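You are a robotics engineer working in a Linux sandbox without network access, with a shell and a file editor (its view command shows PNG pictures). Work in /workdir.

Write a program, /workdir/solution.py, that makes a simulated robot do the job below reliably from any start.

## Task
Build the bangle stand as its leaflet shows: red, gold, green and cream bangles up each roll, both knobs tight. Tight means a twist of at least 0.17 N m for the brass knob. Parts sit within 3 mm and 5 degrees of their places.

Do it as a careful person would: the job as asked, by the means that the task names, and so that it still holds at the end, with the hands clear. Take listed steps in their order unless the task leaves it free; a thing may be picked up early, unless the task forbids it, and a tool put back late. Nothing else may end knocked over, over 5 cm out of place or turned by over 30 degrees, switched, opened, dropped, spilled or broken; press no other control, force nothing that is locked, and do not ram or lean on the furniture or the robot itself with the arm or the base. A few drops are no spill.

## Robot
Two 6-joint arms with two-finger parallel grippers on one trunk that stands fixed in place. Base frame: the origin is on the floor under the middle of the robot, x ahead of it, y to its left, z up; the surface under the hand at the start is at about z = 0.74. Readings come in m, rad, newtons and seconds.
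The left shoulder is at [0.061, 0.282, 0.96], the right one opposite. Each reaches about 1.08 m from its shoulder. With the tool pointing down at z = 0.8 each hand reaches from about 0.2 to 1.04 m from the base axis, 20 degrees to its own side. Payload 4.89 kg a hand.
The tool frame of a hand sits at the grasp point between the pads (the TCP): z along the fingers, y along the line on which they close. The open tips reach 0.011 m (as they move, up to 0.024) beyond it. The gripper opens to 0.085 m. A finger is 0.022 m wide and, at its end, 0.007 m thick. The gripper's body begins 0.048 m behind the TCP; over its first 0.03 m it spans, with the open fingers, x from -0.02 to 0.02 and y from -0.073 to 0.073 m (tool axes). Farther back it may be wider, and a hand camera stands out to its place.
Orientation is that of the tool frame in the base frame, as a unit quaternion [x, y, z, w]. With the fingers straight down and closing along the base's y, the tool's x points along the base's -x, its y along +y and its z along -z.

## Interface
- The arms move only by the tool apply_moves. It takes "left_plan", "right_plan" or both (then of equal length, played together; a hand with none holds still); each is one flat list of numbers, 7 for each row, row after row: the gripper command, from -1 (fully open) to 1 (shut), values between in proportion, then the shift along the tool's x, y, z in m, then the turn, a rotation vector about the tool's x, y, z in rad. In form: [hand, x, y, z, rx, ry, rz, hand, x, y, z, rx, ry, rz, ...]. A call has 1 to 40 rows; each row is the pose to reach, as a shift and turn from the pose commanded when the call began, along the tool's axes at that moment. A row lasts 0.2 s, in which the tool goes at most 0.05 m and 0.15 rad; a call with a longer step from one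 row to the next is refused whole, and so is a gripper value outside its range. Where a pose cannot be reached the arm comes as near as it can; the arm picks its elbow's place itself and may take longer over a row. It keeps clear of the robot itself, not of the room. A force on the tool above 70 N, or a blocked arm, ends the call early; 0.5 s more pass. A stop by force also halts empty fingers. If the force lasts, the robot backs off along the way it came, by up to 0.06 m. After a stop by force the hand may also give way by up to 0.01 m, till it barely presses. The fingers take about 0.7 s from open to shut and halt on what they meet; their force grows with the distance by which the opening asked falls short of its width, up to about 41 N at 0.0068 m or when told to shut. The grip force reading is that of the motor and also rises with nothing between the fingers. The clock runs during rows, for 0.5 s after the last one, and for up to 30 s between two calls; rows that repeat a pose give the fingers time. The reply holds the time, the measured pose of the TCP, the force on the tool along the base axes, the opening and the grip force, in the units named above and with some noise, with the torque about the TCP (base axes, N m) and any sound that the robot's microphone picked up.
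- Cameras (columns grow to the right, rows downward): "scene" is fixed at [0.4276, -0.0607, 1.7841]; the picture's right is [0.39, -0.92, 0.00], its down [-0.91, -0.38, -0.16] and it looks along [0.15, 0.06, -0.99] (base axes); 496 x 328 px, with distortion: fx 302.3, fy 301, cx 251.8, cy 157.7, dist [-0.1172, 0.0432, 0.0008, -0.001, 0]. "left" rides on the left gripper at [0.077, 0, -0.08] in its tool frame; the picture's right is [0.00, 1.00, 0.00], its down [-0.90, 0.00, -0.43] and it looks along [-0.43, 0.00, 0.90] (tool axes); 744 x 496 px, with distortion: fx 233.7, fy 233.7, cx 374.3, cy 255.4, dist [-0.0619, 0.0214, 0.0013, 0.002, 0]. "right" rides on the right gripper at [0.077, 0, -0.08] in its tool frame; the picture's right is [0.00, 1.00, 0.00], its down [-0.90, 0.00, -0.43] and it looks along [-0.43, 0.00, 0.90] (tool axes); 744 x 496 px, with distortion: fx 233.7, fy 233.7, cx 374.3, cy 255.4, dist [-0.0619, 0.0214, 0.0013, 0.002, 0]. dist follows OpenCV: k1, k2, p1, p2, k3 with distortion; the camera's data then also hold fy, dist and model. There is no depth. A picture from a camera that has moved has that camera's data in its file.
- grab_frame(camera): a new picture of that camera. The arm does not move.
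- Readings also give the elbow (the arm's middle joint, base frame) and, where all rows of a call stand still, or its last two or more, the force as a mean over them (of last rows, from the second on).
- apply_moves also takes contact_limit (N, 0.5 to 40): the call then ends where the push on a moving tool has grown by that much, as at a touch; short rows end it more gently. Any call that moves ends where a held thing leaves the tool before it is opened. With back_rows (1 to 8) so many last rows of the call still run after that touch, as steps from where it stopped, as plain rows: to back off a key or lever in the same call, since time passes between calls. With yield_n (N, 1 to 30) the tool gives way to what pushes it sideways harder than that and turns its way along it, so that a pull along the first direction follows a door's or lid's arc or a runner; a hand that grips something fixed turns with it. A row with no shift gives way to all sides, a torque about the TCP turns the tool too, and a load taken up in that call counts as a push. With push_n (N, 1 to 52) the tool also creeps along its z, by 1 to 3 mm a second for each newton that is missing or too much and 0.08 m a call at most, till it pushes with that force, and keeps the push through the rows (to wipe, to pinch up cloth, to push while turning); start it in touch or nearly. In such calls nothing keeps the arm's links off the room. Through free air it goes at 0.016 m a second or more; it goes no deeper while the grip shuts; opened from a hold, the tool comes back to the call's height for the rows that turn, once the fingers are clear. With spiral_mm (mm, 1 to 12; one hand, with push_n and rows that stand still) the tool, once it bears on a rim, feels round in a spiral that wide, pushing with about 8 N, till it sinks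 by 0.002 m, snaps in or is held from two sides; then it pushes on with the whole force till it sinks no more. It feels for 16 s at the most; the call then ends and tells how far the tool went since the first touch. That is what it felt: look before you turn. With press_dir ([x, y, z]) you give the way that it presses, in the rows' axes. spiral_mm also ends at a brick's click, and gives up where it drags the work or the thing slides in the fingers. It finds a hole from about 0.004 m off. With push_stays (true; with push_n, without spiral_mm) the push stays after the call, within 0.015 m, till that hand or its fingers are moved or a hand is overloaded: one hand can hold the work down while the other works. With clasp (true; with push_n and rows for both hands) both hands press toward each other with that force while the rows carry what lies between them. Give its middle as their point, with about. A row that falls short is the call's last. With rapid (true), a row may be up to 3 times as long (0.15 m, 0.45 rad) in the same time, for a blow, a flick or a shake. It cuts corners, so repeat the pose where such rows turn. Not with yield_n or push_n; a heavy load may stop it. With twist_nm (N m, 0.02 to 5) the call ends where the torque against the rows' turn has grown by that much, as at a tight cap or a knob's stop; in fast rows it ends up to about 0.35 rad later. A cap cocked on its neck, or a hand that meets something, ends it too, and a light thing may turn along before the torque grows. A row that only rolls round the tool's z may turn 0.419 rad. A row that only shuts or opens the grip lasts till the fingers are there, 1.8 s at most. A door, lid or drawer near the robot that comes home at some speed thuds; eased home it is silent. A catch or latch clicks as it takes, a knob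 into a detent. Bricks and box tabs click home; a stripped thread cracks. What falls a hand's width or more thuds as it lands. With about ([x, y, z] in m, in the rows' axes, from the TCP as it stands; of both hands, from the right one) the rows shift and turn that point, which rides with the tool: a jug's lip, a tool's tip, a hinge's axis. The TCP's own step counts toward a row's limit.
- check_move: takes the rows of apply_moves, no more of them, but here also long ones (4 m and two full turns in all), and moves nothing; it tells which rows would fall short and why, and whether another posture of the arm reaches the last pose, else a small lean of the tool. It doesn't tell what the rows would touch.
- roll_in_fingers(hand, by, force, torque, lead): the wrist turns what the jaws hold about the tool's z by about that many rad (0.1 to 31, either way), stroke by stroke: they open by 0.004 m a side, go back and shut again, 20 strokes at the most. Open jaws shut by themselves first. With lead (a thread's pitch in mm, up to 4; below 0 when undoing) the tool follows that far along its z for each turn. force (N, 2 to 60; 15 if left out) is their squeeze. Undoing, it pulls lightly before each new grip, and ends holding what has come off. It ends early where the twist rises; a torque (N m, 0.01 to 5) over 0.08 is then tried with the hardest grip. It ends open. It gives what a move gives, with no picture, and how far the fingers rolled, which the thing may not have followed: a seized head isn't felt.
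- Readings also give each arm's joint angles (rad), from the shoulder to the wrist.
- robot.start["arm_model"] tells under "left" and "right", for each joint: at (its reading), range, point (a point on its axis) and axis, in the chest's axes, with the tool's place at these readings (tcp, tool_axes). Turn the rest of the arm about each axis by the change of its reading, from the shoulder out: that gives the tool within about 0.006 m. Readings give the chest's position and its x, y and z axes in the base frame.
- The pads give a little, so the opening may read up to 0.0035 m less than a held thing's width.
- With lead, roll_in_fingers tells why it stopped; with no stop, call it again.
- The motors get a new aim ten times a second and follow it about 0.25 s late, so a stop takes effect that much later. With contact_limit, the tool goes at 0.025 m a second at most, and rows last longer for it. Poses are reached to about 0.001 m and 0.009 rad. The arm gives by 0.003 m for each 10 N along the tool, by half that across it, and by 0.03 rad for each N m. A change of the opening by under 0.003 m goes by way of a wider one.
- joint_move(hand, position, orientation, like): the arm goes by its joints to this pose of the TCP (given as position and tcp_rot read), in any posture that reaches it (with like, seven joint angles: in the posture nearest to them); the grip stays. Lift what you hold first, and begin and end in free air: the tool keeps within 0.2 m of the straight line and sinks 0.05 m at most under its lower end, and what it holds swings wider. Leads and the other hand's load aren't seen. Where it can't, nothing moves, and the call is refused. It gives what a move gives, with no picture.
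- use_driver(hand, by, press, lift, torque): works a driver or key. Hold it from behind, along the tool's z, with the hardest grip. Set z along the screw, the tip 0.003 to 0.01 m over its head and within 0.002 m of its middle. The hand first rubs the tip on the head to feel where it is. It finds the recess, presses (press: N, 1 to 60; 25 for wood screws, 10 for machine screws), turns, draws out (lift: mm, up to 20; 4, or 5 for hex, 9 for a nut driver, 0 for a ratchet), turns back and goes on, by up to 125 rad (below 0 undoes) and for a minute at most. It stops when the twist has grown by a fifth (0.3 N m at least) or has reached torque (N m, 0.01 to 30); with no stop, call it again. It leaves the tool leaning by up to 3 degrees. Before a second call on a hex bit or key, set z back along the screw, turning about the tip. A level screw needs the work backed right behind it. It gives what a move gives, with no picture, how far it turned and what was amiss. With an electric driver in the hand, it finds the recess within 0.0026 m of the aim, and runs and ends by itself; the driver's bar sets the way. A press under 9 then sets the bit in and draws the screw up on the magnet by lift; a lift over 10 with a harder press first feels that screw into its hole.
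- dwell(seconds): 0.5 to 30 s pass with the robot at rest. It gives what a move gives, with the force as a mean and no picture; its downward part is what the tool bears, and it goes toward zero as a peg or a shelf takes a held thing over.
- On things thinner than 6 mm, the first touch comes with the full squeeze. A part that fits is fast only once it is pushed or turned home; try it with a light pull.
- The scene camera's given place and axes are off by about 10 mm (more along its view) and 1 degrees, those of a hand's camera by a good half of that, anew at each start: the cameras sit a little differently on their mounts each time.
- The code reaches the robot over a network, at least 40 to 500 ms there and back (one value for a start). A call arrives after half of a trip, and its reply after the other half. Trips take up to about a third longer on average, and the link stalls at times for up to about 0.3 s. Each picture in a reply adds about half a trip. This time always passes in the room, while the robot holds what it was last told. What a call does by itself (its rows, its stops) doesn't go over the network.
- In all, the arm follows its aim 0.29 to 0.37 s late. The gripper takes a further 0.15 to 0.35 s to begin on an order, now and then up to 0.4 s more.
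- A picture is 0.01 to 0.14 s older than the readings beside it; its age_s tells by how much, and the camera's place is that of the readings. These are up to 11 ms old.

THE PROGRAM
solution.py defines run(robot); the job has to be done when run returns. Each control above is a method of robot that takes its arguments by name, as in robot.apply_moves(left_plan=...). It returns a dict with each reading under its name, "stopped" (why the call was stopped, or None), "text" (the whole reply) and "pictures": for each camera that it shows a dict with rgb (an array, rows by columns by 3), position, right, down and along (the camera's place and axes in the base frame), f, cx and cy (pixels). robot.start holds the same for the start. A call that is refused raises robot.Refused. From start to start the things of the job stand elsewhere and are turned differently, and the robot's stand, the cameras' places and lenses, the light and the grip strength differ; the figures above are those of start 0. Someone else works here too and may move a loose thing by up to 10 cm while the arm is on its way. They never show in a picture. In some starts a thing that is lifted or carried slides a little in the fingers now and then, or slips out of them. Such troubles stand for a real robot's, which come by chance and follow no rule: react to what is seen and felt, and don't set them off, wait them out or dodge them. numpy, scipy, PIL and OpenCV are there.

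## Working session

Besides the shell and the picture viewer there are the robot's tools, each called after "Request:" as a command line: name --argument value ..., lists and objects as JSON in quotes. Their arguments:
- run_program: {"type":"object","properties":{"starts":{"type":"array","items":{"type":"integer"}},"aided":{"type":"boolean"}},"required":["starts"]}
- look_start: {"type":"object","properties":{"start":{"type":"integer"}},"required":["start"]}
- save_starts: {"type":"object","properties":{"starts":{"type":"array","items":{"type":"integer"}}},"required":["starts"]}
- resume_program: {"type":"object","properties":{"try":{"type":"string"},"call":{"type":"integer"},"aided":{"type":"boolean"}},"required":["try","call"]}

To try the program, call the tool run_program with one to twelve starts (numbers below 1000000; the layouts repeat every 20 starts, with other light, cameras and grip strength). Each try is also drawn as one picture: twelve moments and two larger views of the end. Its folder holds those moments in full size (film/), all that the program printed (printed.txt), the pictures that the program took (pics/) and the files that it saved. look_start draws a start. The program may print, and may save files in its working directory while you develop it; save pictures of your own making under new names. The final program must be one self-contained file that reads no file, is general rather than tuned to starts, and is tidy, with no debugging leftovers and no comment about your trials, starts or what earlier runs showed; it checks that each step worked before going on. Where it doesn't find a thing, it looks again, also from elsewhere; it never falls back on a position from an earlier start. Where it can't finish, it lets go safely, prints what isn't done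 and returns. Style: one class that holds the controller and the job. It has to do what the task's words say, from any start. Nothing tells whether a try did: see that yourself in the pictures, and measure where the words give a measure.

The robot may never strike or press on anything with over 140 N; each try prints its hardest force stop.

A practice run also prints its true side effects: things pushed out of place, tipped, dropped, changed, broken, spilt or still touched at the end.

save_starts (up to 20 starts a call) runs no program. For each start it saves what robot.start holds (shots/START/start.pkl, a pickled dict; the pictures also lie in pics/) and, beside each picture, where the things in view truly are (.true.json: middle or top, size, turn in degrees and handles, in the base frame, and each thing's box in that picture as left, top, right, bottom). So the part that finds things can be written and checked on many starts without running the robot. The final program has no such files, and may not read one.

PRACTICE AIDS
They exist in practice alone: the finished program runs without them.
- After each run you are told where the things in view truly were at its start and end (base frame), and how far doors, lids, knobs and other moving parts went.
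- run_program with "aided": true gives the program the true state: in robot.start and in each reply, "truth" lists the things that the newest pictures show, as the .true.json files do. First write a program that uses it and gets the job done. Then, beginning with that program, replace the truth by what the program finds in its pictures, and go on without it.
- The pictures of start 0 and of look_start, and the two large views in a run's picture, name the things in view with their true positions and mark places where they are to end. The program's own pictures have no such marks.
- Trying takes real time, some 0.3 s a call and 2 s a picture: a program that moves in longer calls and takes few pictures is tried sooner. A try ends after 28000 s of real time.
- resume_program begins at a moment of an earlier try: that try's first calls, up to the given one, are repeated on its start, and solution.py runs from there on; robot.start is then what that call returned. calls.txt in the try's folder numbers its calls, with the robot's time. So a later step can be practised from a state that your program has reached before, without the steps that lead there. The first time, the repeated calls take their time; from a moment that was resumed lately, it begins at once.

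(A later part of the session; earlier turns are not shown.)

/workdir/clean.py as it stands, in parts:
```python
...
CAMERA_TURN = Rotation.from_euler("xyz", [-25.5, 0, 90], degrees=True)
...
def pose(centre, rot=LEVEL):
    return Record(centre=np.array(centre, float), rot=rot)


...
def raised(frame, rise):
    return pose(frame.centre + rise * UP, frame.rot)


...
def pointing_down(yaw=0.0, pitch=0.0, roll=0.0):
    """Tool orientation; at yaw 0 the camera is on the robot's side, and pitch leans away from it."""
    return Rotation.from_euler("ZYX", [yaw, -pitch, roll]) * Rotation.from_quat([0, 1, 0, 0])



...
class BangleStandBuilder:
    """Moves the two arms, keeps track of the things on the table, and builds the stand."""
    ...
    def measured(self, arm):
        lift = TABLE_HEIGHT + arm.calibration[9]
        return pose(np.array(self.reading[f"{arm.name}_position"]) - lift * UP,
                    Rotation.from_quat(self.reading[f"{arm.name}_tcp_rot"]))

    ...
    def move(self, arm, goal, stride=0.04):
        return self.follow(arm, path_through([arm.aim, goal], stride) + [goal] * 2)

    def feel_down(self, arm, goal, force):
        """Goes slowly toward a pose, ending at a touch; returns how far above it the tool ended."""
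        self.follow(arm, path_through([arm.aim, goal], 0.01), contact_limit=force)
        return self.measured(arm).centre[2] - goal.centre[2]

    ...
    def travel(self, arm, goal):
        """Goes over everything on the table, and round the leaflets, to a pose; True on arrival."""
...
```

Request:
run_program --starts '[0,8]' --aided true

```text
start 0: the program ran to its end; ended at 493 s after 247 calls; force stops 0; side effects: none; picture: runs/013_start0/film.png
truly, at the start (base frame, m): granite base middle [0.681, 0.056, 0.802], turned -85.0 degrees; bangle middle [0.429, 0.21, 0.747], turned -108.0 degrees; bangle middle [0.712, -0.156, 0.747], turned 144.0 degrees; bangle middle [0.774, -0.299, 0.747], turned 118.0 degrees; bangle middle [0.792, -0.05, 0.747], turned 94.0 degrees; bangle middle [0.679, 0.283, 0.747], turned 172.0 degrees; bangle middle [0.562, -0.263, 0.747], turned 33.0 degrees; bangle middle [0.552, 0.131, 0.747], turned -78.0 degrees; bangle middle [0.8, 0.14, 0.747], turned -110.0 degrees; flocked roll middle [0.539, 0.264, 0.779], turned 170.0 degrees; flocked roll middle [0.816, -0.157, 0.779], turned 10.0 degrees; carrying bar middle [0.533, -0.031, 0.746], turned -110.0 degrees; brass knob middle [0.783, 0.304, 0.751], turned 158.0 degrees; brass knob middle [0.561, -0.15, 0.751], turned 160.0 degrees; leg clamp middle [0.62, -0.405, 0.744], turned 0.0 degrees; clamp screw middle [0.67, -0.405, 0.754], turned 90.0 degrees
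truly, at the end (base frame, m): granite base middle [0.681, 0.056, 0.802], turned -85.0 degrees; bangle middle [0.678, 0.107, 0.769], turned -106.0 degrees; bangle middle [0.685, 0.004, 0.769], turned 145.0 degrees; bangle middle [0.676, 0.107, 0.783], turned 119.0 degrees; bangle middle [0.685, 0.003, 0.783], turned 79.0 degrees; bangle middle [0.678, 0.106, 0.797], turned 159.0 degrees; bangle middle [0.562, -0.263, 0.747], turned 33.0 degrees; bangle middle [0.552, 0.131, 0.747], turned -78.0 degrees; bangle middle [0.8, 0.14, 0.747], turned -110.0 degrees; flocked roll middle [0.677, 0.107, 0.801], turned 143.0 degrees; flocked roll middle [0.685, 0.004, 0.801], turned 10.0 degrees; carrying bar middle [0.533, -0.031, 0.746], turned -110.0 degrees; brass knob middle [0.783, 0.304, 0.751], turned 158.0 degrees; brass knob middle [0.561, -0.15, 0.751], turned 160.0 degrees; desk board middle [0.46, -0.565, 0.755], turned -90.0 degrees; leg clamp middle [0.62, -0.457, 0.744], turned 0.0 degrees
Stopped: the green bangle could not be fitted. Not done: green bangle, cream bangle, cream bangle, bar, knob, knob
cpu 28 clock 492.8 left 6

start 8: the program ran to its end; ended at 672 s after 324 calls; force stops 0; side effects: none; picture: runs/013_start8/film.png
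truly, at the start (base frame, m): granite base middle [0.645, -0.037, 0.802], turned 10.0 degrees; bangle middle [0.517, 0.247, 0.747], turned 88.0 degrees; bangle middle [0.631, -0.203, 0.747], turned 124.0 degrees; bangle middle [0.331, -0.217, 0.747], turned -28.0 degrees; bangle middle [0.757, 0.228, 0.747], turned -166.0 degrees; bangle middle [0.399, 0.197, 0.747], turned 163.0 degrees; bangle middle [0.609, -0.346, 0.747], turned 52.0 degrees; bangle middle [0.518, -0.24, 0.747], turned -30.0 degrees; bangle middle [0.633, 0.205, 0.747], turned -113.0 degrees; flocked roll middle [0.648, 0.086, 0.779], turned -19.0 degrees; flocked roll middle [0.758, -0.34, 0.779], turned -94.0 degrees; carrying bar middle [0.451, -0.064, 0.746], turned -127.0 degrees; brass knob middle [0.896, 0.223, 0.751], turned -160.0 degrees; brass knob middle [0.52, -0.323, 0.751], turned 167.0 degrees; clamp screw middle [0.57, -0.505, 0.754], turned 90.0 degrees; leg clamp middle [0.52, -0.505, 0.744], turned 0.0 degrees
truly, at the end (base frame, m): granite base middle [0.645, -0.037, 0.802], turned 10.0 degrees; bangle middle [0.596, -0.047, 0.769], turned 4.0 degrees; bangle middle [0.698, -0.029, 0.769], turned 98.0 degrees; bangle middle [0.595, -0.045, 0.783], turned -54.0 degrees; bangle middle [0.696, -0.029, 0.783], turned 178.0 degrees; bangle middle [0.697, -0.029, 0.797], turned 121.0 degrees; bangle middle [0.595, -0.045, 0.797], turned 79.0 degrees; bangle middle [0.594, -0.045, 0.811], turned -30.0 degrees; bangle middle [0.698, -0.028, 0.811], turned -113.0 degrees; flocked roll middle [0.696, -0.028, 0.801], turned -19.0 degrees; flocked roll middle [0.594, -0.046, 0.801], turned -67.0 degrees; carrying bar middle [0.646, -0.037, 0.846], turned -170.0 degrees; brass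 knob middle [0.896, 0.223, 0.751], turned -160.0 degrees; brass knob middle [0.52, -0.323, 0.751], turned 167.0 degrees; leg clamp middle [0.52, -0.505, 0.744], turned 0.0 degrees; duster middle [0.532, 0.384, 0.746], its own corners [[0.451, 0.3, 0.744], [0.611, 0.305, 0.741], [0.599, 0.463, 0.743], [0.444, 0.458, 0.741]], 80% lying open
Stopped: the knob could not be fitted. Not done: knob, knob
cpu 33 clock 672.4 left 2
```

```bash
cd /workdir; cut -c1-210 runs/013_start0/dbg.txt | sed -n 1,150p
```

```text
> explore
  > get_to_know left
    #1 t=2.8 apply r n=10  p=[420.3, -450.4, 310.0] F=[0.3, -0.1, -1.0] T=[-0.02, 0.0, 0.02] gap=0.0853 0.1  
    #2 t=4.8 apply l n=6  p=[498.1, 199.8, 299.7] F=[0.5, -0.8, 0.7] T=[0.01, -0.01, 0.01] gap=0.0852 0.0  
    #3 picture 0
    #4 t=8.5 apply l n=12  p=[817.5, 269.6, 299.3] F=[-0.4, 0.7, 0.1] T=[0.0, -0.02, 0.02] gap=0.0852 0.1  
    #5 picture 1
    #6 t=11.5 apply l n=9  p=[687.1, 59.5, 300.4] F=[0.4, -0.2, 0.2] T=[-0.01, -0.05, 0.0] gap=0.0852 0.1  
    #7 picture 2
    #8 t=14.9 apply l n=11  p=[691.8, 38.9, 189.9] F=[0.1, 0.0, -0.7] T=[-0.01, -0.01, -0.02] gap=0.0852 0.0  
    #9 picture 3
    #10 t=18.6 apply l n=14  p=[703.0, 89.4, 208.2] F=[0.4, -0.2, 0.2] T=[-0.01, 0.0, -0.02] gap=0.0852 0.0  
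    #11 picture 4
    #12 t=20.7 apply l n=6  p=[703.3, 54.9, 165.2] F=[0.1, -0.3, 0.3] T=[0.01, 0.02, -0.02] gap=0.0852 0.1  
    #13 picture 5
    #14 t=22.8 apply l n=6  p=[659.9, 55.3, 185.3] F=[0.3, -0.2, -0.6] T=[-0.02, -0.03, -0.03] gap=0.0852 0.1  
    #15 picture 6
    #16 t=25.5 apply l n=9  p=[703.4, 21.1, 207.8] F=[-0.2, 0.1, -0.8] T=[0.0, 0.01, 0.01] gap=0.0852 0.1  
    #17 picture 7
    #18 t=29.2 apply l n=14  p=[692.1, 71.5, 190.0] F=[-0.7, -1.0, -0.2] T=[-0.01, 0.03, -0.02] gap=0.0852 0.0  
    #19 picture 8
  < get_to_know = [view, view, view, view, view, view, view, view, view]
  > take_stock view [0.417, 0.201, 0.386] 0.32
  < take_stock = [{kind=roll pose=P(539.6 264.0 39.0|0.0 0.0 0.0) score=0.9926 colours=[0.0, 0.0, 0.0, 0.0]}, {kind=bangle pose=P(679.1 283.0 7.0|0.0 0.0 0.0) score=0.6499 colours=[0.0, 0.0, 2.9619998931884766,
  > take_stock view [0.736, 0.27, 0.385] 0.32
  < take_stock = [{kind=bangle pose=P(791.7 -50.7 7.0|0.0 0.0 0.0) score=0.6683 colours=[0.0, 2.680999994277954, 0.0, 0.0]}, {kind=bangle pose=P(678.8 283.0 7.0|0.0 0.0 0.0) score=0.6499 colours=[0.0, 0.0, 9.38
  > take_stock view [0.605, 0.06, 0.387] 0.32
  < take_stock = [{kind=roll pose=P(816.6 -157.7 39.0|0.0 0.0 0.0) score=0.9899 colours=[0.0, 0.0, 0.0, 0.0]}, {kind=roll pose=P(539.1 264.0 39.0|0.0 0.0 0.0) score=0.9926 colours=[0.0, 0.0, 0.0, 0.0]}, {kind=b
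  > get_to_know right
    #20 t=36.1 apply l n=3  p=[691.8, 71.4, 214.7] F=[0.2, -1.3, 0.5] T=[-0.03, 0.01, 0.02] gap=0.0852 0.1  
    #21 t=40.1 apply l n=16  p=[419.9, 450.3, 309.1] F=[0.0, -1.2, 0.3] T=[0.03, 0.01, -0.02] gap=0.0852 0.1  
    #22 t=42.9 apply r n=10  p=[497.8, -200.0, 300.1] F=[0.1, -0.3, 0.4] T=[0.0, -0.02, 0.0] gap=0.0853 0.0  
    #23 picture 9
    #24 t=46.6 apply r n=12  p=[817.0, -270.9, 299.6] F=[0.5, -0.6, 0.1] T=[0.0, -0.01, -0.01] gap=0.0853 0.1  
    #25 picture 10
    #26 t=50.0 apply r n=11  p=[678.0, 44.5, 300.4] F=[-0.4, -1.0, -0.8] T=[0.02, 0.02, -0.01] gap=0.0853 0.1  
    #27 picture 11
    #28 t=53.4 apply r n=11  p=[685.4, 62.7, 190.2] F=[0.5, -0.2, -0.7] T=[-0.01, 0.0, 0.02] gap=0.0853 0.0  
    #29 picture 12
    #30 t=57.1 apply r n=14  p=[695.9, 80.8, 207.4] F=[0.7, 0.4, 0.5] T=[0.04, -0.01, -0.01] gap=0.0853 0.1  
    #31 picture 13
    #32 t=59.2 apply r n=6  p=[696.4, 46.4, 165.5] F=[0.6, -0.4, 0.5] T=[0.01, 0.0, 0.01] gap=0.0853 0.1  
    #33 picture 14
    #34 t=61.2 apply r n=6  p=[652.3, 46.0, 184.9] F=[0.3, -0.1, -0.5] T=[-0.01, 0.0, 0.03] gap=0.0853 0.1  
    #35 picture 15
    #36 t=63.9 apply r n=9  p=[696.5, 12.9, 207.3] F=[-0.2, 0.4, -0.1] T=[0.02, -0.03, 0.01] gap=0.0853 0.0  
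    #37 picture 16
    #38 t=67.6 apply r n=14  p=[684.9, 31.0, 189.3] F=[0.2, 0.4, 0.2] T=[0.0, 0.02, 0.0] gap=0.0853 0.0  
    #39 picture 17
  < get_to_know = [view, view, view, view, view, view, view, view, view]
  > take_stock view [0.421, -0.196, 0.381] 0.32
  < take_stock = [{kind=bangle pose=P(562.2 -263.8 7.0|0.0 0.0 0.0) score=0.888 colours=[0.0, 0.0, 7.690999984741211, 0.0]}, {kind=bangle pose=P(711.5 -156.5 7.0|0.0 0.0 0.0) score=0.7377 colours=[6.61499977111
  > take_stock view [0.74, -0.267, 0.38] 0.32
  < take_stock = [{kind=roll pose=P(816.2 -157.2 39.0|0.0 0.0 0.0) score=0.9899 colours=[0.0, 0.0, 0.0, 0.0]}, {kind=roll pose=P(816.2 -157.2 39.0|0.0 0.0 0.0) score=0.9899 colours=[0.0, 0.0, 0.0, 0.0]}, {kind=
  > take_stock view [0.601, 0.049, 0.381] 0.32
  < take_stock = [{kind=roll pose=P(816.2 -156.9 39.0|0.0 0.0 0.0) score=0.9899 colours=[0.0, 0.0, 0.0, 0.0]}, {kind=roll pose=P(539.5 264.0 39.0|0.0 0.0 0.0) score=0.9926 colours=[0.0, 0.0, 0.0, 0.0]}, {kind=b
< explore = None
> fit_next
  > search {kind=roll colour=None height=0.061 side=-1}
  < search = None
  > pick {kind=roll pose=P(539.5 264.0 39.0|0.0 0.0 0.0) score=0.9926 colours=[0.0, 0.0, 0.0, 0.0]} {kind=roll colour=None height=0.061 side=1}
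    > plan_grasp {kind=roll pose=P(539.5 264.0 39.0|0.0 0.0 0.0) score=0.9926 colours=[0.0, 0.0, 0.0, 0.0]} {kind=roll colour=None height=0.061 side=1} [left, right]
    < plan_grasp = [left, 0.475, 0]
    #40 t=76.4 apply l n=2  p=[419.9, 450.6, 309.6] F=[0.0, 0.2, 1.1] T=[0.0, 0.0, -0.03] gap=0.0643 0.0  
    #41 t=77.8 apply r n=3  p=[685.0, 30.9, 215.1] F=[-0.1, 0.1, -0.7] T=[0.0, 0.0, -0.02] gap=0.0853 0.0  
    #42 t=82.2 apply r n=18  p=[418.1, -449.7, 309.4] F=[0.2, -0.1, 1.1] T=[0.01, 0.03, 0.0] gap=0.0853 0.1  
    #43 t=84.8 apply l n=9  p=[539.1, 263.6, 213.5] F=[0.9, 0.1, -0.5] T=[-0.02, -0.03, 0.01] gap=0.0643 0.1  
    #44 picture 18
    > take_stock view [0.54, 0.264, 0.039] 0.16
    < take_stock = [{kind=roll pose=P(539.6 264.0 39.0|0.0 0.0 0.0) score=0.9926 colours=[0.0, 0.0, 0.0, 0.0]}, {kind=bangle pose=P(428.8 210.0 7.0|0.0 0.0 0.0) score=0.9915 colours=[17.933000564575195, 0.0, 0.
    #45 t=90.4 apply l n=12 {'contact_limit': 8} p=[539.9, 263.7, 103.0] F=[0.2, 0.0, 0.6] T=[0.0, -0.01, 0.0] gap=0.0643 0.1  
    #46 t=91.6 apply l n=2  p=[539.9, 263.7, 103.0] F=[-0.5, -0.4, 0.5] T=[0.0, 0.03, 0.0] gap=0.0643 0.1  
    > look_closely left {kind=roll pose=P(539.6 264.0 39.0|0.0 0.0 0.0) score=0.9926 colours=[0.0, 0.0, 0.0, 0.0]}
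      #47 picture 19
      . fit [P(539.3 264.0 39.0|0.0 0.0 0.0), 0.9399]
    < look_closely = view
    #48 t=92.9 apply l n=2  p=[539.9, 263.7, 103.0] F=[0.2, 0.6, 0.1] T=[0.03, 0.01, 0.02] gap=0.0643 0.2  
    #49 t=95.3 apply l n=5 {'contact_limit': 8} p=[539.2, 263.7, 61.7] F=[-0.3, 0.2, 0.6] T=[0.04, -0.01, 0.04] gap=0.0643 0.0  
    #50 t=96.9 apply l n=2  p=[539.2, 263.6, 61.6] F=[-0.8, 0.2, -0.4] T=[0.02, 0.01, 0.01] gap=0.0501 23.2  
    > look_closely left {kind=roll pose=P(539.3 264.0 39.0|0.0 0.0 0.0) score=0.9926 colours=[0.0, 0.0, 0.0, 0.0]}
      #51 picture 20
      . fit [P(539.2 263.9 39.0|0.0 0.0 0.0), 0.9688]
    < look_closely = view
  < pick = left
    hold [-0.3  0.1 23.1] [-0.1  0.1 -0.1]
  > place left {kind=roll colour=None height=0.061 side=1}
    #52 t=99.4 apply l n=8  p=[538.8, 264.3, 214.6] F=[0.1, 0.9, -0.2] T=[-0.01, -0.02, 0.0] gap=0.0501 24.4  
    #53 t=102.0 apply l n=9  p=[677.3, 108.4, 200.6] F=[0.2, 0.1, 0.1] T=[0.0, -0.01, -0.02] gap=0.0501 24.2  
    #54 picture 21
      TRUE hold flocked roll [-0.6 -0.3 23. ] tilt 0 yaw 143.0
    > check_load left view
      . fit [P(677.5 107.9 178.3|0.2 -0.3 -0.1), 0.9476]
    < check_load = True
      hold [-0.3  0.1 23.1] [-0.1  0.1 -0.1]
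    > follow_stand left view
      . granite 0.92 P(681.5 55.8 22.0|94.9 0.0 0.0)
    < follow_stand = True
      stand P(681.5 55.8 22.0|94.9 0.0 0.0)
    > seat left P(676.8 107.6 201.1|-0.1 0.1 -0.1) P(676.8 107.6 84.1|-0.1 0.1 -0.1) 0
      #55 t=103.6 apply l n=3  p=[677.3, 108.6, 200.6] F=[0.2, -0.2, -1.1] T=[0.02, 0.0, 0.03] gap=0.0501 23.7  
      #56 t=109.6 apply l n=12 {'contact_limit': 5} p=[676.1, 107.1, 83.6] F=[0.0, -0.1, 0.0] T=[0.01, 0.01, 0.01] gap=0.0501 23.1 stopped in row 12 (left hand): the force on the tool changed by as much as was 
    < seat = True
    #57 t=111.1 apply l n=2  p=[676.1, 107.1, 83.6] F=[-0.2, 0.1, -0.2] T=[0.0, 0.03, -0.02] gap=0.062 0.1  
    #58 t=113.1 apply l n=6  p=[676.6, 107.7, 201.1] F=[0.1, 0.1, -0.2] T=[0.0, -0.03, -0.02] gap=0.062 0.1  
  < place = True
  > is_fitted left {kind=roll colour=None height=0.061 side=1}
    #59 picture 22
    > follow_stand left view
      . granite 0.82 P(681.0 56.0 22.0|94.9 0.0 0.0)
    < follow_stand = True
      stand P(681.0 56.0 22.0|94.9 0.0 0.0)
    . fit [P(676.3 107.2 61.0|94.9 0.0 0.0), 0.9031]
  < is_fitted = True
< fit_next = True
> fit_next
  > search {kind=roll colour=None height=0.061 side=-1}
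  < search = None
  > pick {kind=roll pose=P(816.2 -156.9 39.0|0.0 0.0 0.0) score=0.9899 colours=[0.0, 0.0, 0.0, 0.0]} {kind=roll colour=None height=0.061 side=-1}
    > plan_grasp {kind=roll pose=P(816.2 -156.9 39.0|0.0 0.0 0.0) score=0.9899 colours=[0.0, 0.0, 0.0, 0.0]} {kind=roll colour=None height=0.061 side=-1} [left, right]
    < plan_grasp = [right, 0, 0]
    #60 t=114.9 apply r n=2  p=[418.2, -449.8, 309.5] F=[0.4, 0.8, -0.2] T=[-0.02, -0.01, -0.01] gap=0.0643 0.0  
    #61 t=116.3 apply l n=3  p=[676.3, 107.3, 214.5] F=[-0.4, 0.1, -0.5] T=[0.0, -0.02, -0.02] gap=0.062 0.0  
    #62 t=120.0 apply l n=15  p=[419.7, 449.2, 310.0] F=[-0.2, 0.1, 0.1] T=[-0.04, -0.03, 0.04] gap=0.062 0.1  
    #63 t=124.2 apply r n=17  p=[812.6, -155.6, 214.3] F=[0.5, -0.2, -0.2] T=[-0.01, -0.01, -0.04] gap=0.0645 0.0  
    #64 picture 23
    !! off aim [-3.6  1.3 -0.6]
    > take_stock view [0.816, -0.157, 0.039] 0.16
    < take_stock = [{kind=roll pose=P(816.1 -157.1 39.0|0.0 0.0 0.0) score=0.9899 colours=[0.0, 0.0, 0.0, 0.0]}, {kind=bangle pose=P(791.2 -50.1 7.0|0.0 0.0 0.0) score=0.6683 colours=[0.0, 23.052000045776367, 0
    #65 t=129.9 apply r n=12 {'contact_limit': 8} p=[813.1, -155.1, 102.0] F=[-0.6, 0.6, -0.5] T=[0.0, 0.02, 0.0] gap=0.0645 0.1  
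    #66 t=131.1 apply r n=2  p=[813.1, -155.1, 102.2] F=[-0.9, 0.4, 0.0] T=[0.03, 0.02, 0.01] gap=0.0645 0.1  
    > look_closely right {kind=roll pose=P(816.1 -157.1 39.0|0.0 0.0 0.0) score=0.9899 colours=[0.0, 0.0, 0.0, 0.0]}
      #67 picture 24
      !! off aim [-3.   2.  -0.7]
      . fit [P(816.0 -156.9 39.0|0.0 0.0 0.0), 0.9616]
    < look_closely = view
    #68 t=132.4 apply r n=2  p=[813.1, -155.1, 102.1] F=[-0.5, -0.2, 0.5] T=[-0.01, 0.01, 0.02] gap=0.0645 0.1  
    #69 t=134.8 apply r n=5 {'contact_limit': 8} p=[813.3, -155.2, 62.1] F=[0.4, 0.4, -0.2] T=[0.03, -0.01, 0.0] gap=0.0638 0.0  
    #70 t=137.0 apply r n=2  p=[813.3, -155.2, 62.2] F=[0.6, -0.1, 0.3] T=[-0.02, -0.03, -0.02] gap=0.0499 24.0  
    > look_closely right {kind=roll pose=P(816.0 -156.9 39.0|0.0 0.0 0.0) score=0.9899 colours=[0.0, 0.0, 0.0, 0.0]}
      #71 picture 25
      !! off aim [-2.7  1.7  0.3]
      . fit [P(816.1 -154.8 39.0|0.0 0.0 0.0), 0.9026]
    < look_closely = view
  < pick = right
    hold [-2.7  0.1 23.3] [ 0.2 -0.1  0.1]
  > place right {kind=roll colour=None height=0.061 side=-1}
    #72 t=139.6 apply r n=8  p=[813.2, -155.9, 213.7] F=[-0.3, -0.3, -0.2] T=[0.03, 0.05, 0.02] gap=0.0499 24.0  
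    #73 t=142.2 apply r n=9  p=[679.7, 5.7, 201.5] F=[0.5, 0.1, -1.2] T=[-0.01, 0.0, -0.02] gap=0.0499 24.3  
    #74 picture 26
    !! off aim [-3.1  1.7  0.3]
```

```bash
cd /workdir && grep -v "take_stock\|search\|> plan_grasp\|< look_closely\|> look_closely\|follow_stand\|check_load" runs/013_start0/dbg.txt | cut -c1-170 | sed -n '118,400p' | grep -v "apply.*n=[0-9]*  p" | head -150
```

```text
      . granite 0.79 P(681.5 56.2 22.0|94.9 0.0 0.0)
      stand P(681.5 56.2 22.0|94.9 0.0 0.0)
    > seat right P(683.3 4.3 201.3|0.1 -0.1 0.2) P(683.3 4.3 84.3|0.1 -0.1 0.2) 0
      #76 t=145.4 apply r n=12 {'contact_limit': 5} p=[680.5, 5.8, 186.2] F=[0.4, 0.0, 1.6] T=[0.01, -0.01, 0.02] gap=0.0499 23.8 stopped in row 3 (right hand): the force
      #77 t=154.8 apply r n=4 {'push_n': 6, 'spiral_mm': 3} p=[682.6, 4.0, 106.4] F=[-0.5, -0.4, 0.4] T=[-0.02, 0.0, -0.01] gap=0.0499 23.8  ['the right tool went since t
      #78 t=156.7 apply r n=11 {'contact_limit': 5} p=[682.8, 4.0, 84.3] F=[1.0, -0.6, 1.8] T=[0.02, -0.06, 0.01] gap=0.0499 23.8 stopped in row 4 (right hand): the force
    < seat = True
  < place = True
  > is_fitted right {kind=roll colour=None height=0.061 side=-1}
    #81 picture 27
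      . granite 0.69 P(681.3 56.3 22.0|94.9 0.0 0.0)
      stand P(681.3 56.3 22.0|94.9 0.0 0.0)
    . fit [P(685.5 4.2 61.0|94.9 0.0 0.0), 0.8907]
  < is_fitted = True
< fit_next = True
> fit_next
  > pick {kind=bangle pose=P(428.8 210.0 7.0|0.0 0.0 0.0) score=0.9915 colours=[17.933000564575195, 0.0, 0.0, 0.0]} {kind=bangle colour=red height=0.029 side=1}
    < plan_grasp = [left, 0, 0]
    #86 picture 28
    #87 t=178.0 apply l n=16 {'contact_limit': 8} p=[429.7, 208.4, 56.2] F=[-0.1, 0.2, 0.2] T=[-0.01, 0.02, -0.04] gap=0.077 0.0  
      #89 picture 29
      . fit [P(428.4 210.0 7.0|0.0 0.0 0.0), 0.9115]
    #91 t=182.7 apply l n=4 {'contact_limit': 8} p=[428.6, 208.0, 23.5] F=[0.7, 0.9, 0.1] T=[-0.02, 0.01, 0.01] gap=0.077 0.0  
      #93 picture 30
      . fit [P(428.9 208.4 7.0|0.0 0.0 0.0), 0.8479]
  < pick = left
    hold [-0.3  0.2 17. ] [-0.1 -0.   0.1]
  > place left {kind=bangle colour=red height=0.029 side=1}
    #96 picture 31
      TRUE hold bangle [-0.9  0.  17.4] tilt 0 yaw -108.0
      . fit [P(677.0 107.0 147.8|-0.0 -1.4 0.0), 0.8881]
      hold [-0.3  0.2 17. ] [-0.1 -0.   0.1]
      . granite 0.68 P(681.1 56.1 22.0|94.9 0.0 0.0)
      stand P(681.1 56.1 22.0|94.9 0.0 0.0)
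    > seat left P(676.3 107.7 163.0|0.1 -0.0 -0.1) P(676.3 107.7 46.0|0.1 -0.0 -0.1) 0.03201
      #98 t=196.1 apply l n=9 {'contact_limit': 5} p=[677.4, 107.2, 79.0] F=[-1.0, 0.1, 0.4] T=[-0.02, -0.02, -0.03] gap=0.0625 23.9  
    < seat = True
  < place = True
  > is_fitted left {kind=bangle colour=red height=0.029 side=1}
    #101 picture 32
      . granite 0.66 P(681.3 56.1 22.0|95.0 0.0 0.0)
      stand P(681.3 56.1 22.0|95.0 0.0 0.0)
    . fit [P(676.9 107.4 29.0|95.0 0.0 0.0), 0.6199]
  < is_fitted = True
< fit_next = True
> fit_next
  > pick {kind=bangle pose=P(711.9 -155.5 7.0|0.0 0.0 0.0) score=0.7377 colours=[27.202999114990234, 0.0, 0.0, 0.0]} {kind=bangle colour=red height=0.029 side=-1}
    < plan_grasp = [right, 0, 0]
    #106 picture 33
    #107 t=218.6 apply r n=16 {'contact_limit': 8} p=[710.7, -157.3, 55.6] F=[1.0, 0.7, 0.1] T=[0.0, 0.01, -0.06] gap=0.0773 0.2  
      #109 picture 34
      . fit [P(711.3 -156.0 7.0|0.0 0.0 0.0), 0.9641]
    #111 t=223.3 apply r n=4 {'contact_limit': 8} p=[710.7, -157.1, 23.4] F=[0.3, 0.5, -0.2] T=[0.03, 0.01, 0.02] gap=0.0773 0.0  
      #113 picture 35
      . fit [P(711.1 -157.0 7.0|0.0 0.0 0.0), 0.812]
  < pick = right
    hold [-0.5  0.2 16.5] [-0.5 -0.5  0.2]
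  > place right {kind=bangle colour=red height=0.029 side=-1}
    #116 picture 36
      TRUE hold bangle [-1.8 -0.2 16.8] tilt 1 yaw 144.0
      . fit [P(685.7 4.5 145.5|-0.0 -0.9 -0.4), 0.9205]
      hold [-0.5  0.2 16.5] [-0.5 -0.5  0.2]
      . granite 0.66 P(681.1 56.4 22.0|94.9 0.0 0.0)
      stand P(681.1 56.4 22.0|94.9 0.0 0.0)
    > seat right P(685.2 4.5 162.5|0.2 -0.5 -0.5) P(685.2 4.5 45.5|0.2 -0.5 -0.5) 0.03254
      #118 t=236.6 apply r n=9 {'contact_limit': 5} p=[683.6, 4.1, 77.6] F=[0.2, -0.4, -1.0] T=[0.04, -0.02, 0.0] gap=0.0626 24.6  
    < seat = True
  < place = True
  > is_fitted right {kind=bangle colour=red height=0.029 side=-1}
    #121 picture 37
      . granite 0.63 P(681.2 56.2 22.0|94.9 0.0 0.0)
      stand P(681.2 56.2 22.0|94.9 0.0 0.0)
    . fit [P(684.6 3.8 29.0|94.9 0.0 0.0), 0.5959]
  < is_fitted = True
< fit_next = True
> fit_next
  > pick {kind=bangle pose=P(791.0 -50.6 7.0|0.0 0.0 0.0) score=0.6683 colours=[0.0, 29.000999450683594, 0.0, 0.0]} {kind=bangle colour=gold height=0.043 side=-1}
    < plan_grasp = [right, 0.2375, 0]
    #125 picture 38
    #126 t=253.4 apply r n=16 {'contact_limit': 8} p=[790.1, -50.3, 54.4] F=[-0.7, 0.5, -0.3] T=[0.03, 0.01, 0.02] gap=0.0772 0.0  
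      #128 picture 39
      . fit [P(791.3 -50.1 7.0|0.0 0.0 0.0), 0.8095]
    #130 t=258.1 apply r n=4 {'contact_limit': 8} p=[790.1, -50.5, 21.8] F=[0.4, 0.1, 0.2] T=[-0.01, -0.01, 0.02] gap=0.0772 0.0  
      #132 picture 40
      . fit [P(791.6 -50.1 7.0|0.0 0.0 0.0), 0.7654]
  < pick = right
    hold [-1.4  0.1 14.9] [-0.3 -0.7  0. ]
  > place right {kind=bangle colour=gold height=0.043 side=-1}
    #135 picture 41
      TRUE hold bangle [-2.1  0.2 15. ] tilt 1 yaw 80.0
      . fit [P(684.7 3.7 145.5|0.3 -0.9 -0.4), 0.7683]
      hold [-1.4  0.1 14.9] [-0.3 -0.7  0. ]
      . granite 0.62 P(681.1 56.1 22.0|94.9 0.0 0.0)
      stand P(681.1 56.1 22.0|94.9 0.0 0.0)
    > seat right P(684.3 4.3 161.0|0.0 -0.7 -0.3) P(684.3 4.3 58.0|0.0 -0.7 -0.3) 0.02006
      #137 t=271.1 apply r n=9 {'contact_limit': 5} p=[683.4, 3.6, 77.1] F=[0.4, 1.1, -1.1] T=[-0.02, 0.0, -0.03] gap=0.062 24.1  
    < seat = True
  < place = True
  > is_fitted right {kind=bangle colour=gold height=0.043 side=-1}
    #140 picture 42
      . granite 0.62 P(681.2 56.2 22.0|94.9 0.0 0.0)
      stand P(681.2 56.2 22.0|94.9 0.0 0.0)
    . fit [P(683.7 3.3 43.0|94.9 0.0 0.0), 0.5669]
  < is_fitted = True
< fit_next = True
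> fit_next
  > pick {kind=bangle pose=P(773.5 -298.6 7.0|0.0 0.0 0.0) score=0.7943 colours=[0.0, 19.69700050354004, 0.0, 0.0]} {kind=bangle colour=gold height=0.043 side=1}
    < plan_grasp = [right, 0, 0]
    #144 picture 43
    #145 t=289.0 apply r n=16 {'contact_limit': 8} p=[773.5, -299.2, 56.1] F=[-0.4, 0.6, 0.1] T=[0.02, 0.0, 0.02] gap=0.0769 0.0  
      #147 picture 44
      . fit [P(773.6 -298.7 7.0|0.0 0.0 0.0), 0.8422]
    #149 t=293.7 apply r n=4 {'contact_limit': 8} p=[772.8, -299.7, 23.9] F=[0.8, 0.4, -0.6] T=[0.03, -0.02, 0.03] gap=0.0769 0.0  
      #151 picture 45
      . fit [P(773.3 -299.7 7.0|0.0 0.0 0.0), 0.9155]
  < pick = right
    hold [-0.5  0.1 17.4] [-0.2 -0.4  0.3]
  > place right {kind=bangle colour=gold height=0.043 side=1}
    #154 picture 46
      TRUE hold bangle [-0.9  0.2 17. ] tilt 0 yaw 118.0
      . fit [P(676.5 107.8 144.3|-0.1 -0.9 -0.3), 0.7572]
      hold [-0.5  0.1 17.4] [-0.2 -0.4  0.3]
      . granite 0.61 P(681.3 56.4 22.0|94.9 0.0 0.0)
      stand P(681.3 56.4 22.0|94.9 0.0 0.0)
    > seat right P(676.5 108.1 163.4|0.3 -0.4 -0.2) P(676.5 108.1 60.4|0.3 -0.4 -0.2) 0.01759
      #156 t=308.4 apply r n=9 {'contact_limit': 5} p=[675.0, 107.5, 76.8] F=[0.5, 0.2, 0.1] T=[-0.01, 0.03, -0.01] gap=0.0629 24.2  
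    < seat = True
  < place = True
  > is_fitted right {kind=bangle colour=gold height=0.043 side=1}
    #159 picture 47
      . granite 0.63 P(681.0 56.3 22.0|94.9 0.0 0.0)
      stand P(681.0 56.3 22.0|94.9 0.0 0.0)
    . fit [P(674.9 107.7 43.0|94.9 0.0 0.0), 0.5705]
  < is_fitted = True
< fit_next = True
> fit_next
  > pick {kind=bangle pose=P(679.2 283.1 7.0|0.0 0.0 0.0) score=0.6499 colours=[0.0, 0.0, 22.12700080871582, 0.0]} {kind=bangle colour=green height=0.057 side=1}
    < plan_grasp = [left, 0, 0]
    #164 picture 48
    #165 t=331.1 apply l n=16 {'contact_limit': 8} p=[679.6, 282.1, 55.1] F=[-1.2, -0.2, 0.1] T=[0.01, 0.02, -0.01] gap=0.0767 0.1  
      #167 picture 49
      . fit [P(678.6 283.1 7.0|0.0 0.0 0.0), 0.956]
    #169 t=335.9 apply l n=4 {'contact_limit': 8} p=[678.4, 281.7, 23.8] F=[0.0, -0.7, -0.2] T=[0.01, -0.02, -0.01] gap=0.0767 0.0  
      #171 picture 50
      . fit [P(678.7 281.8 7.0|0.0 0.0 0.0), 0.8768]
  < pick = left
    hold [-0.1  0.1 17.3] [-0.1 -0.   0.1]
  > place left {kind=bangle colour=green height=0.057 side=1}
    #174 picture 51
    !! off aim [ 0.4 -0.4  2.3]
```

```bash
cd /workdir && grep -n "off aim" runs/013_start8/dbg.txt | head -30; tail -75 runs/013_start8/dbg.txt | cut -c1-200 | head -50; head -30 runs/013_start0/calls.txt | cut -c1-200
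```

```text
69:    !! off aim [ 2.1 -0.5 -1.5]
148:    !! off aim [-2.7 -0.2 -0.4]
185:    !! off aim [ 0.8 -2.1  1.6]
207:    !! off aim [ 0.3 -1.   2.2]
226:    !! off aim [-0.3 -2.2  0.6]
302:    !! off aim [ 1.1 -2.1  1.3]
324:    !! off aim [ 0.5 -1.2  2.1]
343:    !! off aim [ 0.5 -2.1  0.2]
570:    !! off aim [-0.2 -0.9  2.3]
610:    !! off aim [ 0.6 -0.5 -2.3]
703:    !! off aim [-0.  -5.4  3.4]
710:      !! off aim [ 0.6 -2.3  3.7]
726:    !! off aim [ 0.6 -2.9  4.6]
733:      !! off aim [ 0.5 -2.6  3. ]
749:    !! off aim [-1.4 -4.1  2.1]
756:      !! off aim [ 0.2 -3.4  3.6]
772:    !! off aim [-0.8 -3.8  2.7]
779:      !! off aim [ 0.8 -3.1  3.2]
795:    !! off aim [ 1.1 -4.4  2. ]
802:      !! off aim [ 0.4 -2.4  3.7]
818:    !! off aim [-0.3 -3.2  2.1]
825:      !! off aim [ 1.2 -3.2  3.7]
841:    !! off aim [-1.6 -4.   5. ]
848:      !! off aim [ 0.4 -2.5  2.7]
864:    !! off aim [ 1.1 -2.   3.1]
871:      !! off aim [ 0.5 -3.1  3.2]
    #297 t=613.5 apply l n=3  p=[895.3, 222.2, 69.5] F=[0.1, 0.5, 0.2] T=[0.0, 0.01, -0.01] gap=0.0407 0.0  
    #298 t=615.7 apply l n=4 {'contact_limit': 8} p=[896.4, 221.7, 33.8] F=[0.6, 0.3, -0.5] T=[0.03, -0.01, -0.02] gap=0.0407 0.0  
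    #299 t=618.4 apply l n=9  p=[894.6, 221.8, 216.7] F=[-0.4, -0.2, 0.6] T=[0.01, 0.02, 0.05] gap=0.0407 0.0  
  < pick = None
< fit_next = False
> fit_next
  > search {kind=knob colour=None height=0.13 side=-1}
  < search = None
  > pick {kind=knob pose=P(895.4 222.8 11.0|0.0 0.0 0.0) score=0.9337 colours=[0.0, 0.0, 0.0, 0.0]} {kind=knob colour=None height=0.13 side=1}
    > plan_grasp {kind=knob pose=P(895.4 222.8 11.0|0.0 0.0 0.0) score=0.9337 colours=[0.0, 0.0, 0.0, 0.0]} {kind=knob colour=None height=0.13 side=1} [left, right]
    < plan_grasp = [left, -1.425, 0.12]
    #300 t=619.7 apply l n=2  p=[894.7, 221.8, 216.7] F=[-0.4, -0.1, -0.1] T=[0.02, -0.02, 0.03] gap=0.0407 0.0  
    #301 picture 83
    !! off aim [-0.3 -3.2  2.1]
    > take_stock view [0.895, 0.223, 0.011] 0.16
    < take_stock = [{kind=knob pose=P(895.3 222.4 11.0|0.0 0.0 0.0) score=0.9337 colours=[0.0, 0.0, 0.0, 0.0]}]
    #302 t=627.0 apply l n=15 {'contact_limit': 8} p=[896.1, 221.4, 69.4] F=[0.4, -0.9, 0.6] T=[-0.01, -0.01, 0.03] gap=0.0407 0.0  
    #303 t=628.2 apply l n=2  p=[896.1, 221.4, 69.6] F=[-0.3, 0.6, 0.5] T=[0.0, -0.03, 0.0] gap=0.0407 0.0  
    > look_closely left {kind=knob pose=P(895.3 222.4 11.0|0.0 0.0 0.0) score=0.9337 colours=[0.0, 0.0, 0.0, 0.0]}
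      #304 picture 84
      !! off aim [ 1.2 -3.2  3.7]
      . fit [P(895.6 223.0 11.0|0.0 0.0 0.0), 0.9466]
    < look_closely = view
    #305 t=630.0 apply l n=3  p=[895.7, 222.3, 69.5] F=[-1.3, -0.6, 0.1] T=[0.01, -0.03, -0.02] gap=0.0407 0.0  
    #306 t=632.2 apply l n=4 {'contact_limit': 8} p=[896.0, 222.6, 33.2] F=[0.0, 0.4, -0.4] T=[0.0, -0.02, -0.02] gap=0.0407 0.0  
    #307 t=634.9 apply l n=9  p=[893.5, 221.1, 219.6] F=[0.7, -0.1, 0.2] T=[0.01, 0.04, -0.02] gap=0.0407 0.0  
  < pick = None
< fit_next = False
> fit_next
  > search {kind=knob colour=None height=0.13 side=-1}
  < search = None
  > pick {kind=knob pose=P(895.6 223.0 11.0|0.0 0.0 0.0) score=0.9337 colours=[0.0, 0.0, 0.0, 0.0]} {kind=knob colour=None height=0.13 side=1}
    > plan_grasp {kind=knob pose=P(895.6 223.0 11.0|0.0 0.0 0.0) score=0.9337 colours=[0.0, 0.0, 0.0, 0.0]} {kind=knob colour=None height=0.13 side=1} [left, right]
    < plan_grasp = [left, -1.425, 0.12]
    #308 t=636.2 apply l n=2  p=[893.6, 221.2, 219.6] F=[0.5, 0.0, -0.6] T=[0.01, 0.03, 0.02] gap=0.0407 0.1  
    #309 picture 85
    !! off aim [-1.6 -4.   5. ]
    > take_stock view [0.896, 0.223, 0.011] 0.16
    < take_stock = [{kind=knob pose=P(895.1 222.2 11.0|0.0 0.0 0.0) score=0.9337 colours=[0.0, 0.0, 0.0, 0.0]}]
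    #310 t=643.5 apply l n=15 {'contact_limit': 8} p=[895.2, 221.9, 68.3] F=[0.1, 0.4, -0.3] T=[-0.01, 0.0, 0.01] gap=0.0407 0.1  
    #311 t=644.7 apply l n=2  p=[895.2, 221.9, 68.6] F=[0.0, -0.4, 0.3] T=[-0.02, 0.02, 0.02] gap=0.0407 0.0  
    > look_closely left {kind=knob pose=P(895.1 222.2 11.0|0.0 0.0 0.0) score=0.9337 colours=[0.0, 0.0, 0.0, 0.0]}
      #312 picture 86
      !! off aim [ 0.4 -2.5  2.7]
      . fit [P(895.6 222.7 11.0|0.0 0.0 0.0), 0.9104]
    < look_closely = view
    #313 t=646.5 apply l n=3  p=[895.2, 221.9, 68.5] F=[-0.5, -0.2, 0.2] T=[0.02, 0.02, -0.02] gap=0.0407 0.0  
    #314 t=648.8 apply l n=4 {'contact_limit': 8} p=[896.6, 222.3, 32.8] F=[-0.1, -0.1, -0.5] T=[0.0, 0.03, 0.02] gap=0.0407 0.0  
    #315 t=651.4 apply l n=9  p=[896.3, 222.8, 217.7] F=[0.2, 0.2, 0.3] T=[0.0, 0.0, 0.02] gap=0.0407 0.1  
  < pick = None
1 2.8 s apply_moves
2 4.8 s apply_moves
3 4.8 s grab_frame
4 8.5 s apply_moves
5 8.5 s grab_frame
6 11.5 s apply_moves
7 11.6 s grab_frame
8 14.9 s apply_moves
9 15.0 s grab_frame
10 18.6 s apply_moves
11 18.6 s grab_frame
12 20.7 s apply_moves
13 20.7 s grab_frame
14 22.8 s apply_moves
15 22.9 s grab_frame
16 25.5 s apply_moves
17 25.5 s grab_frame
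18 29.2 s apply_moves
19 29.2 s grab_frame
20 36.1 s apply_moves
21 40.1 s apply_moves
22 42.9 s apply_moves
23 43.0 s grab_frame
24 46.6 s apply_moves
25 46.6 s grab_frame
26 50.0 s apply_moves
27 50.0 s grab_frame
28 53.4 s apply_moves
29 53.4 s grab_frame
30 57.1 s apply_moves
```

```bash
cd /workdir && cat clean.py > solution.py && cat >> solution.py <<'E'

def run(robot):
    b=BangleStandBuilder(robot); f=open('dbg.txt','w')
    l,r=b.arms
    def rep(a,tag):
        m=b.measured(a); p=robot.grab_frame(camera=a.name)['pictures'][a.name]
        rot=Rotation.from_matrix(np.array([p['right'],p['down'],p['along']]).T)*CAMERA_TURN.inv()
        print(tag.ljust(14),((m.centre-a.aim.centre)*1e3).round(1),((m.rot*a.aim.rot.inv()).as_rotvec()*1e3).round(1),((rot*a.aim.rot.inv()).as_rotvec()*1e3).round(1),b.reading['stopped'],[t for t in b.reading['text'].split('\n') if not t.startswith(('left','right','chest','clock'))],file=f,flush=True)
    def go(a,xyz,ang=(0,0,0),tag='',**k):
        b.move(a,pose(xyz,pointing_down(*np.radians(ang))),**k); rep(a,tag or str(ang))
    go(l,[0.42,0.45,0.31]); a=r
    H=[0.6,-0.1,0.25]
    go(a,H); 
    go(a,H,(70,0,0)); go(a,H); go(a,H,(0,0,25)); go(a,H)
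    go(a,H,(70,0,0)); go(a,H,(0,0,25)); go(a,H)
    go(a,H,(0,0,-25)); go(a,H,(-70,0,0)); go(a,H)
    go(a,[0.4,-0.45,0.3],tag='far'); go(a,H); go(a,[0.8,-0.3,0.25],tag='far'); go(a,H)
    for i in range(3):
        b.feel_down(a,raised(a.aim,-0.08),8); rep(a,'feel'); go(a,H)
    go(a,[0.95,-0.42,0.3],tag='edge'); go(a,[1.0,-0.42,0.3],tag='beyond'); b.move(a,a.aim); rep(a,'still'); go(a,[0.8,-0.42,0.3],tag='back')
E
```

```text
(no output)
```

Request:
run_program --starts '[0]'

```text
start 0: the program ran to its end; ended at 71 s after 52 calls; force stops 0; side effects: none; picture: runs/014_start0/film.png
truly, at the start (base frame, m): granite base middle [0.681, 0.056, 0.802], turned -85.0 degrees; bangle middle [0.429, 0.21, 0.747], turned -108.0 degrees; bangle middle [0.712, -0.156, 0.747], turned 144.0 degrees; bangle middle [0.774, -0.299, 0.747], turned 118.0 degrees; bangle middle [0.792, -0.05, 0.747], turned 94.0 degrees; bangle middle [0.679, 0.283, 0.747], turned 172.0 degrees; bangle middle [0.562, -0.263, 0.747], turned 33.0 degrees; bangle middle [0.552, 0.131, 0.747], turned -78.0 degrees; bangle middle [0.8, 0.14, 0.747], turned -110.0 degrees; flocked roll middle [0.539, 0.264, 0.779], turned 170.0 degrees; flocked roll middle [0.816, -0.157, 0.779], turned 10.0 degrees; carrying bar middle [0.533, -0.031, 0.746], turned -110.0 degrees; brass knob middle [0.783, 0.304, 0.751], turned 158.0 degrees; brass knob middle [0.561, -0.15, 0.751], turned 160.0 degrees; leg clamp middle [0.62, -0.405, 0.744], turned 0.0 degrees; clamp screw middle [0.67, -0.405, 0.754], turned 90.0 degrees
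truly, at the end (base frame, m): granite base middle [0.681, 0.056, 0.802], turned -85.0 degrees; bangle middle [0.429, 0.21, 0.747], turned -108.0 degrees; bangle middle [0.712, -0.156, 0.747], turned 144.0 degrees; bangle middle [0.774, -0.299, 0.747], turned 118.0 degrees; bangle middle [0.792, -0.05, 0.747], turned 94.0 degrees; bangle middle [0.679, 0.283, 0.747], turned 172.0 degrees; bangle middle [0.562, -0.263, 0.747], turned 33.0 degrees; bangle middle [0.552, 0.131, 0.747], turned -78.0 degrees; bangle middle [0.8, 0.14, 0.747], turned -110.0 degrees; flocked roll middle [0.539, 0.264, 0.779], turned 170.0 degrees; flocked roll middle [0.816, -0.157, 0.779], turned 10.0 degrees; carrying bar middle [0.533, -0.031, 0.746], turned -110.0 degrees; brass knob middle [0.783, 0.304, 0.751], turned 158.0 degrees; brass knob middle [0.561, -0.15, 0.751], turned 160.0 degrees; clamp screw middle [0.67, -0.405, 0.754], turned 90.0 degrees; clamp screw middle [0.67, -0.435, 0.754], turned 90.0 degrees
```

```bash
cd /workdir && cat runs/014_start0/dbg.txt | cut -c1-400
```

```text
(0, 0, 0)      [-0.4  0.2 -0.6] [0. 0. 0.] [-1.6 -0.7 -0.7] None []
(0, 0, 0)      [ 1.  -0.1 -0.1] [0. 0. 0.] [-1.4  0.  -0.9] None []
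(70, 0, 0)     [ 0.1 -0.2 -0.1] [1.6 1.1 0.9] [-0.6  0.8  0.2] None []
(0, 0, 0)      [ 0.  -0.1 -0.2] [0. 0. 0.] [-0.9 -0.9 -1.2] None []
(0, 0, 25)     [0.1 0.  0.3] [ 1.2 -6.3  0.7] [-2.  -6.  -1.4] None []
(0, 0, 0)      [ 0.4  0.3 -0.3] [ 4. -2. -2.] [ 1.6 -1.7 -2.1] None []
(70, 0, 0)     [-0.1  0.1 -0.3] [0.  0.  0.9] [-1.3  0.1 -1.2] None []
(0, 0, 25)     [-0.1 -0.2 -0.1] [-0.7 -0.   0. ] [-0.7 -0.8 -1.5] None []
(0, 0, 0)      [ 0.1  0.1 -0.2] [-2.  0.  0.] [-2.5 -0.3 -1.3] None []
(0, 0, -25)    [-0.1 -0.3 -0.1] [ 0.7 -2.4 -1.5] [ 0.7 -2.9 -2.9] None []
(-70, 0, 0)    [-0.2  0.2 -0.1] [-2.3 -3.3  0.8] [-3.7 -3.6 -0.4] None []
(0, 0, 0)      [-0.5  0.2  0. ] [ 2. -4. -4.] [ 1.1 -3.8 -5.1] None []
far            [ 0.  -0.1 -0.1] [ 4. -4. -4.] [ 1.2 -3.6 -5.3] None []
(0, 0, 0)      [ 0.9 -0.1 -0.6] [ 2. -4. -4.] [ 0.8 -3.3 -5.1] None []
far            [-0.7 -1.1 -0.9] [ 4. -4. -4.] [ 1.2 -3.4 -5.5] None []
(0, 0, 0)      [ 0.2  0.1 -0.2] [ 2. -4. -4.] [ 0.8 -3.8 -5.5] None []
feel           [ 0.1 -0.2  0.1] [ 2. -4. -4.] [ 0.9 -3.3 -5.5] None []
(0, 0, 0)      [0.6 0.7 0.7] [ 2. -4. -4.] [ 0.9 -3.7 -5.6] None []
feel           [-0.2  0.3 -0.1] [ 2. -4. -4.] [ 1.2 -3.4 -5.3] None []
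(0, 0, 0)      [-0.8  0.2 -0.5] [ 2. -4. -4.] [ 1.1 -3.6 -5.6] None []
feel           [ 0.4 -0.1  0.1] [ 2. -4. -4.] [ 0.9 -3.4 -5.3] None []
(0, 0, 0)      [0.3 0.3 0.5] [ 2. -4. -4.] [ 1.1 -3.7 -5.5] None []
edge           [-26.4  23.   -3.8] [ 2. -4. -4.] [ 1.1 -4.7 -5.3] None []
beyond         [-75.5  23.1  -4.1] [ 2. -6. -4.] [ 1.  -6.3 -5.2] None []
still          [-75.6  22.9  -4.2] [ 2. -6. -4.] [ 1.1 -5.5 -5.3] None []
back           [-74.6  23.   -5.7] [ 2. -4. -4.] [ 0.8 -3.9 -5.6] None []
```

```bash
cd /workdir && cat clean.py > solution.py && cat >> solution.py <<'E'

def run(robot):
    b=BangleStandBuilder(robot); f=open('dbg.txt','w')
    l,r=b.arms
    def rep(a,tag):
        m=b.measured(a)
        print(tag.ljust(14),b.reading['clock'],((m.centre-a.aim.centre)*1e3).round(1),((m.rot*a.aim.rot.inv()).as_rotvec()*1e3).round(1),b.reading['stopped'],{k:v for k,v in b.reading.items() if k not in robot.start},file=f,flush=True)
    def go(a,xyz,ang=(0,0,0),tag='',**k):
        b.move(a,pose(xyz,pointing_down(*np.radians(ang))),**k); rep(a,tag or str(ang))
    def probe(a):
        b.feel_down(a,raised(a.aim,-0.03),8); rep(a,'  probe')
    go(l,[0.42,0.45,0.31]); a=r
    P=[0.42,-0.45,0.31]; Q=[0.816,-0.157,0.215]; S=[0.685,0.03,0.215]
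    for i in range(3):
        go(a,S,(-70,0,0),'S'); probe(a); go(a,P,tag='P'); probe(a);  go(a,Q,tag='Q'); probe(a)
    for i in range(3):
        go(a,P,tag='P'); b.move(l,l.aim); rep(a,'idle'); b.move(l,l.aim); rep(a,'idle'); go(a,Q,tag='Q'); probe(a)
    for i in range(3):
        for g in (P,Q):
            b.travel(a,pose(g,pointing_down())); rep(a,'travel'); probe(a)
    go(a,[0.95,-0.42,0.3],tag='edge'); print(b.reading['text'],file=f,flush=True)
E
```

```text
(no output)
```

Request:
run_program --starts '[0]' --aided true

```text
start 0: the program ran to its end; ended at 132 s after 51 calls; force stops 0; side effects: none; picture: runs/015_start0/film.png
truly, at the start (base frame, m): granite base middle [0.681, 0.056, 0.802], turned -85.0 degrees; bangle middle [0.429, 0.21, 0.747], turned -108.0 degrees; bangle middle [0.712, -0.156, 0.747], turned 144.0 degrees; bangle middle [0.774, -0.299, 0.747], turned 118.0 degrees; bangle middle [0.792, -0.05, 0.747], turned 94.0 degrees; bangle middle [0.679, 0.283, 0.747], turned 172.0 degrees; bangle middle [0.562, -0.263, 0.747], turned 33.0 degrees; bangle middle [0.552, 0.131, 0.747], turned -78.0 degrees; bangle middle [0.8, 0.14, 0.747], turned -110.0 degrees; flocked roll middle [0.539, 0.264, 0.779], turned 170.0 degrees; flocked roll middle [0.816, -0.157, 0.779], turned 10.0 degrees; carrying bar middle [0.533, -0.031, 0.746], turned -110.0 degrees; brass knob middle [0.783, 0.304, 0.751], turned 158.0 degrees; brass knob middle [0.561, -0.15, 0.751], turned 160.0 degrees; leg clamp middle [0.62, -0.405, 0.744], turned 0.0 degrees; clamp screw middle [0.67, -0.405, 0.754], turned 90.0 degrees
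truly, at the end (base frame, m): granite base middle [0.681, 0.056, 0.802], turned -85.0 degrees; bangle middle [0.429, 0.21, 0.747], turned -108.0 degrees; bangle middle [0.712, -0.156, 0.747], turned 144.0 degrees; bangle middle [0.774, -0.299, 0.747], turned 118.0 degrees; bangle middle [0.792, -0.05, 0.747], turned 94.0 degrees; bangle middle [0.679, 0.283, 0.747], turned 172.0 degrees; bangle middle [0.562, -0.263, 0.747], turned 33.0 degrees; bangle middle [0.552, 0.131, 0.747], turned -78.0 degrees; bangle middle [0.8, 0.14, 0.747], turned -110.0 degrees; flocked roll middle [0.539, 0.264, 0.779], turned 170.0 degrees; flocked roll middle [0.816, -0.157, 0.779], turned 10.0 degrees; carrying bar middle [0.533, -0.031, 0.746], turned -110.0 degrees; brass knob middle [0.783, 0.304, 0.751], turned 158.0 degrees; brass knob middle [0.561, -0.15, 0.751], turned 160.0 degrees; lap desk leaflet middle [0.914, -0.64, 0.873], turned -90.0 degrees; assembly screwdriver middle [0.74, -0.49, 0.755], turned -90.0 degrees
```

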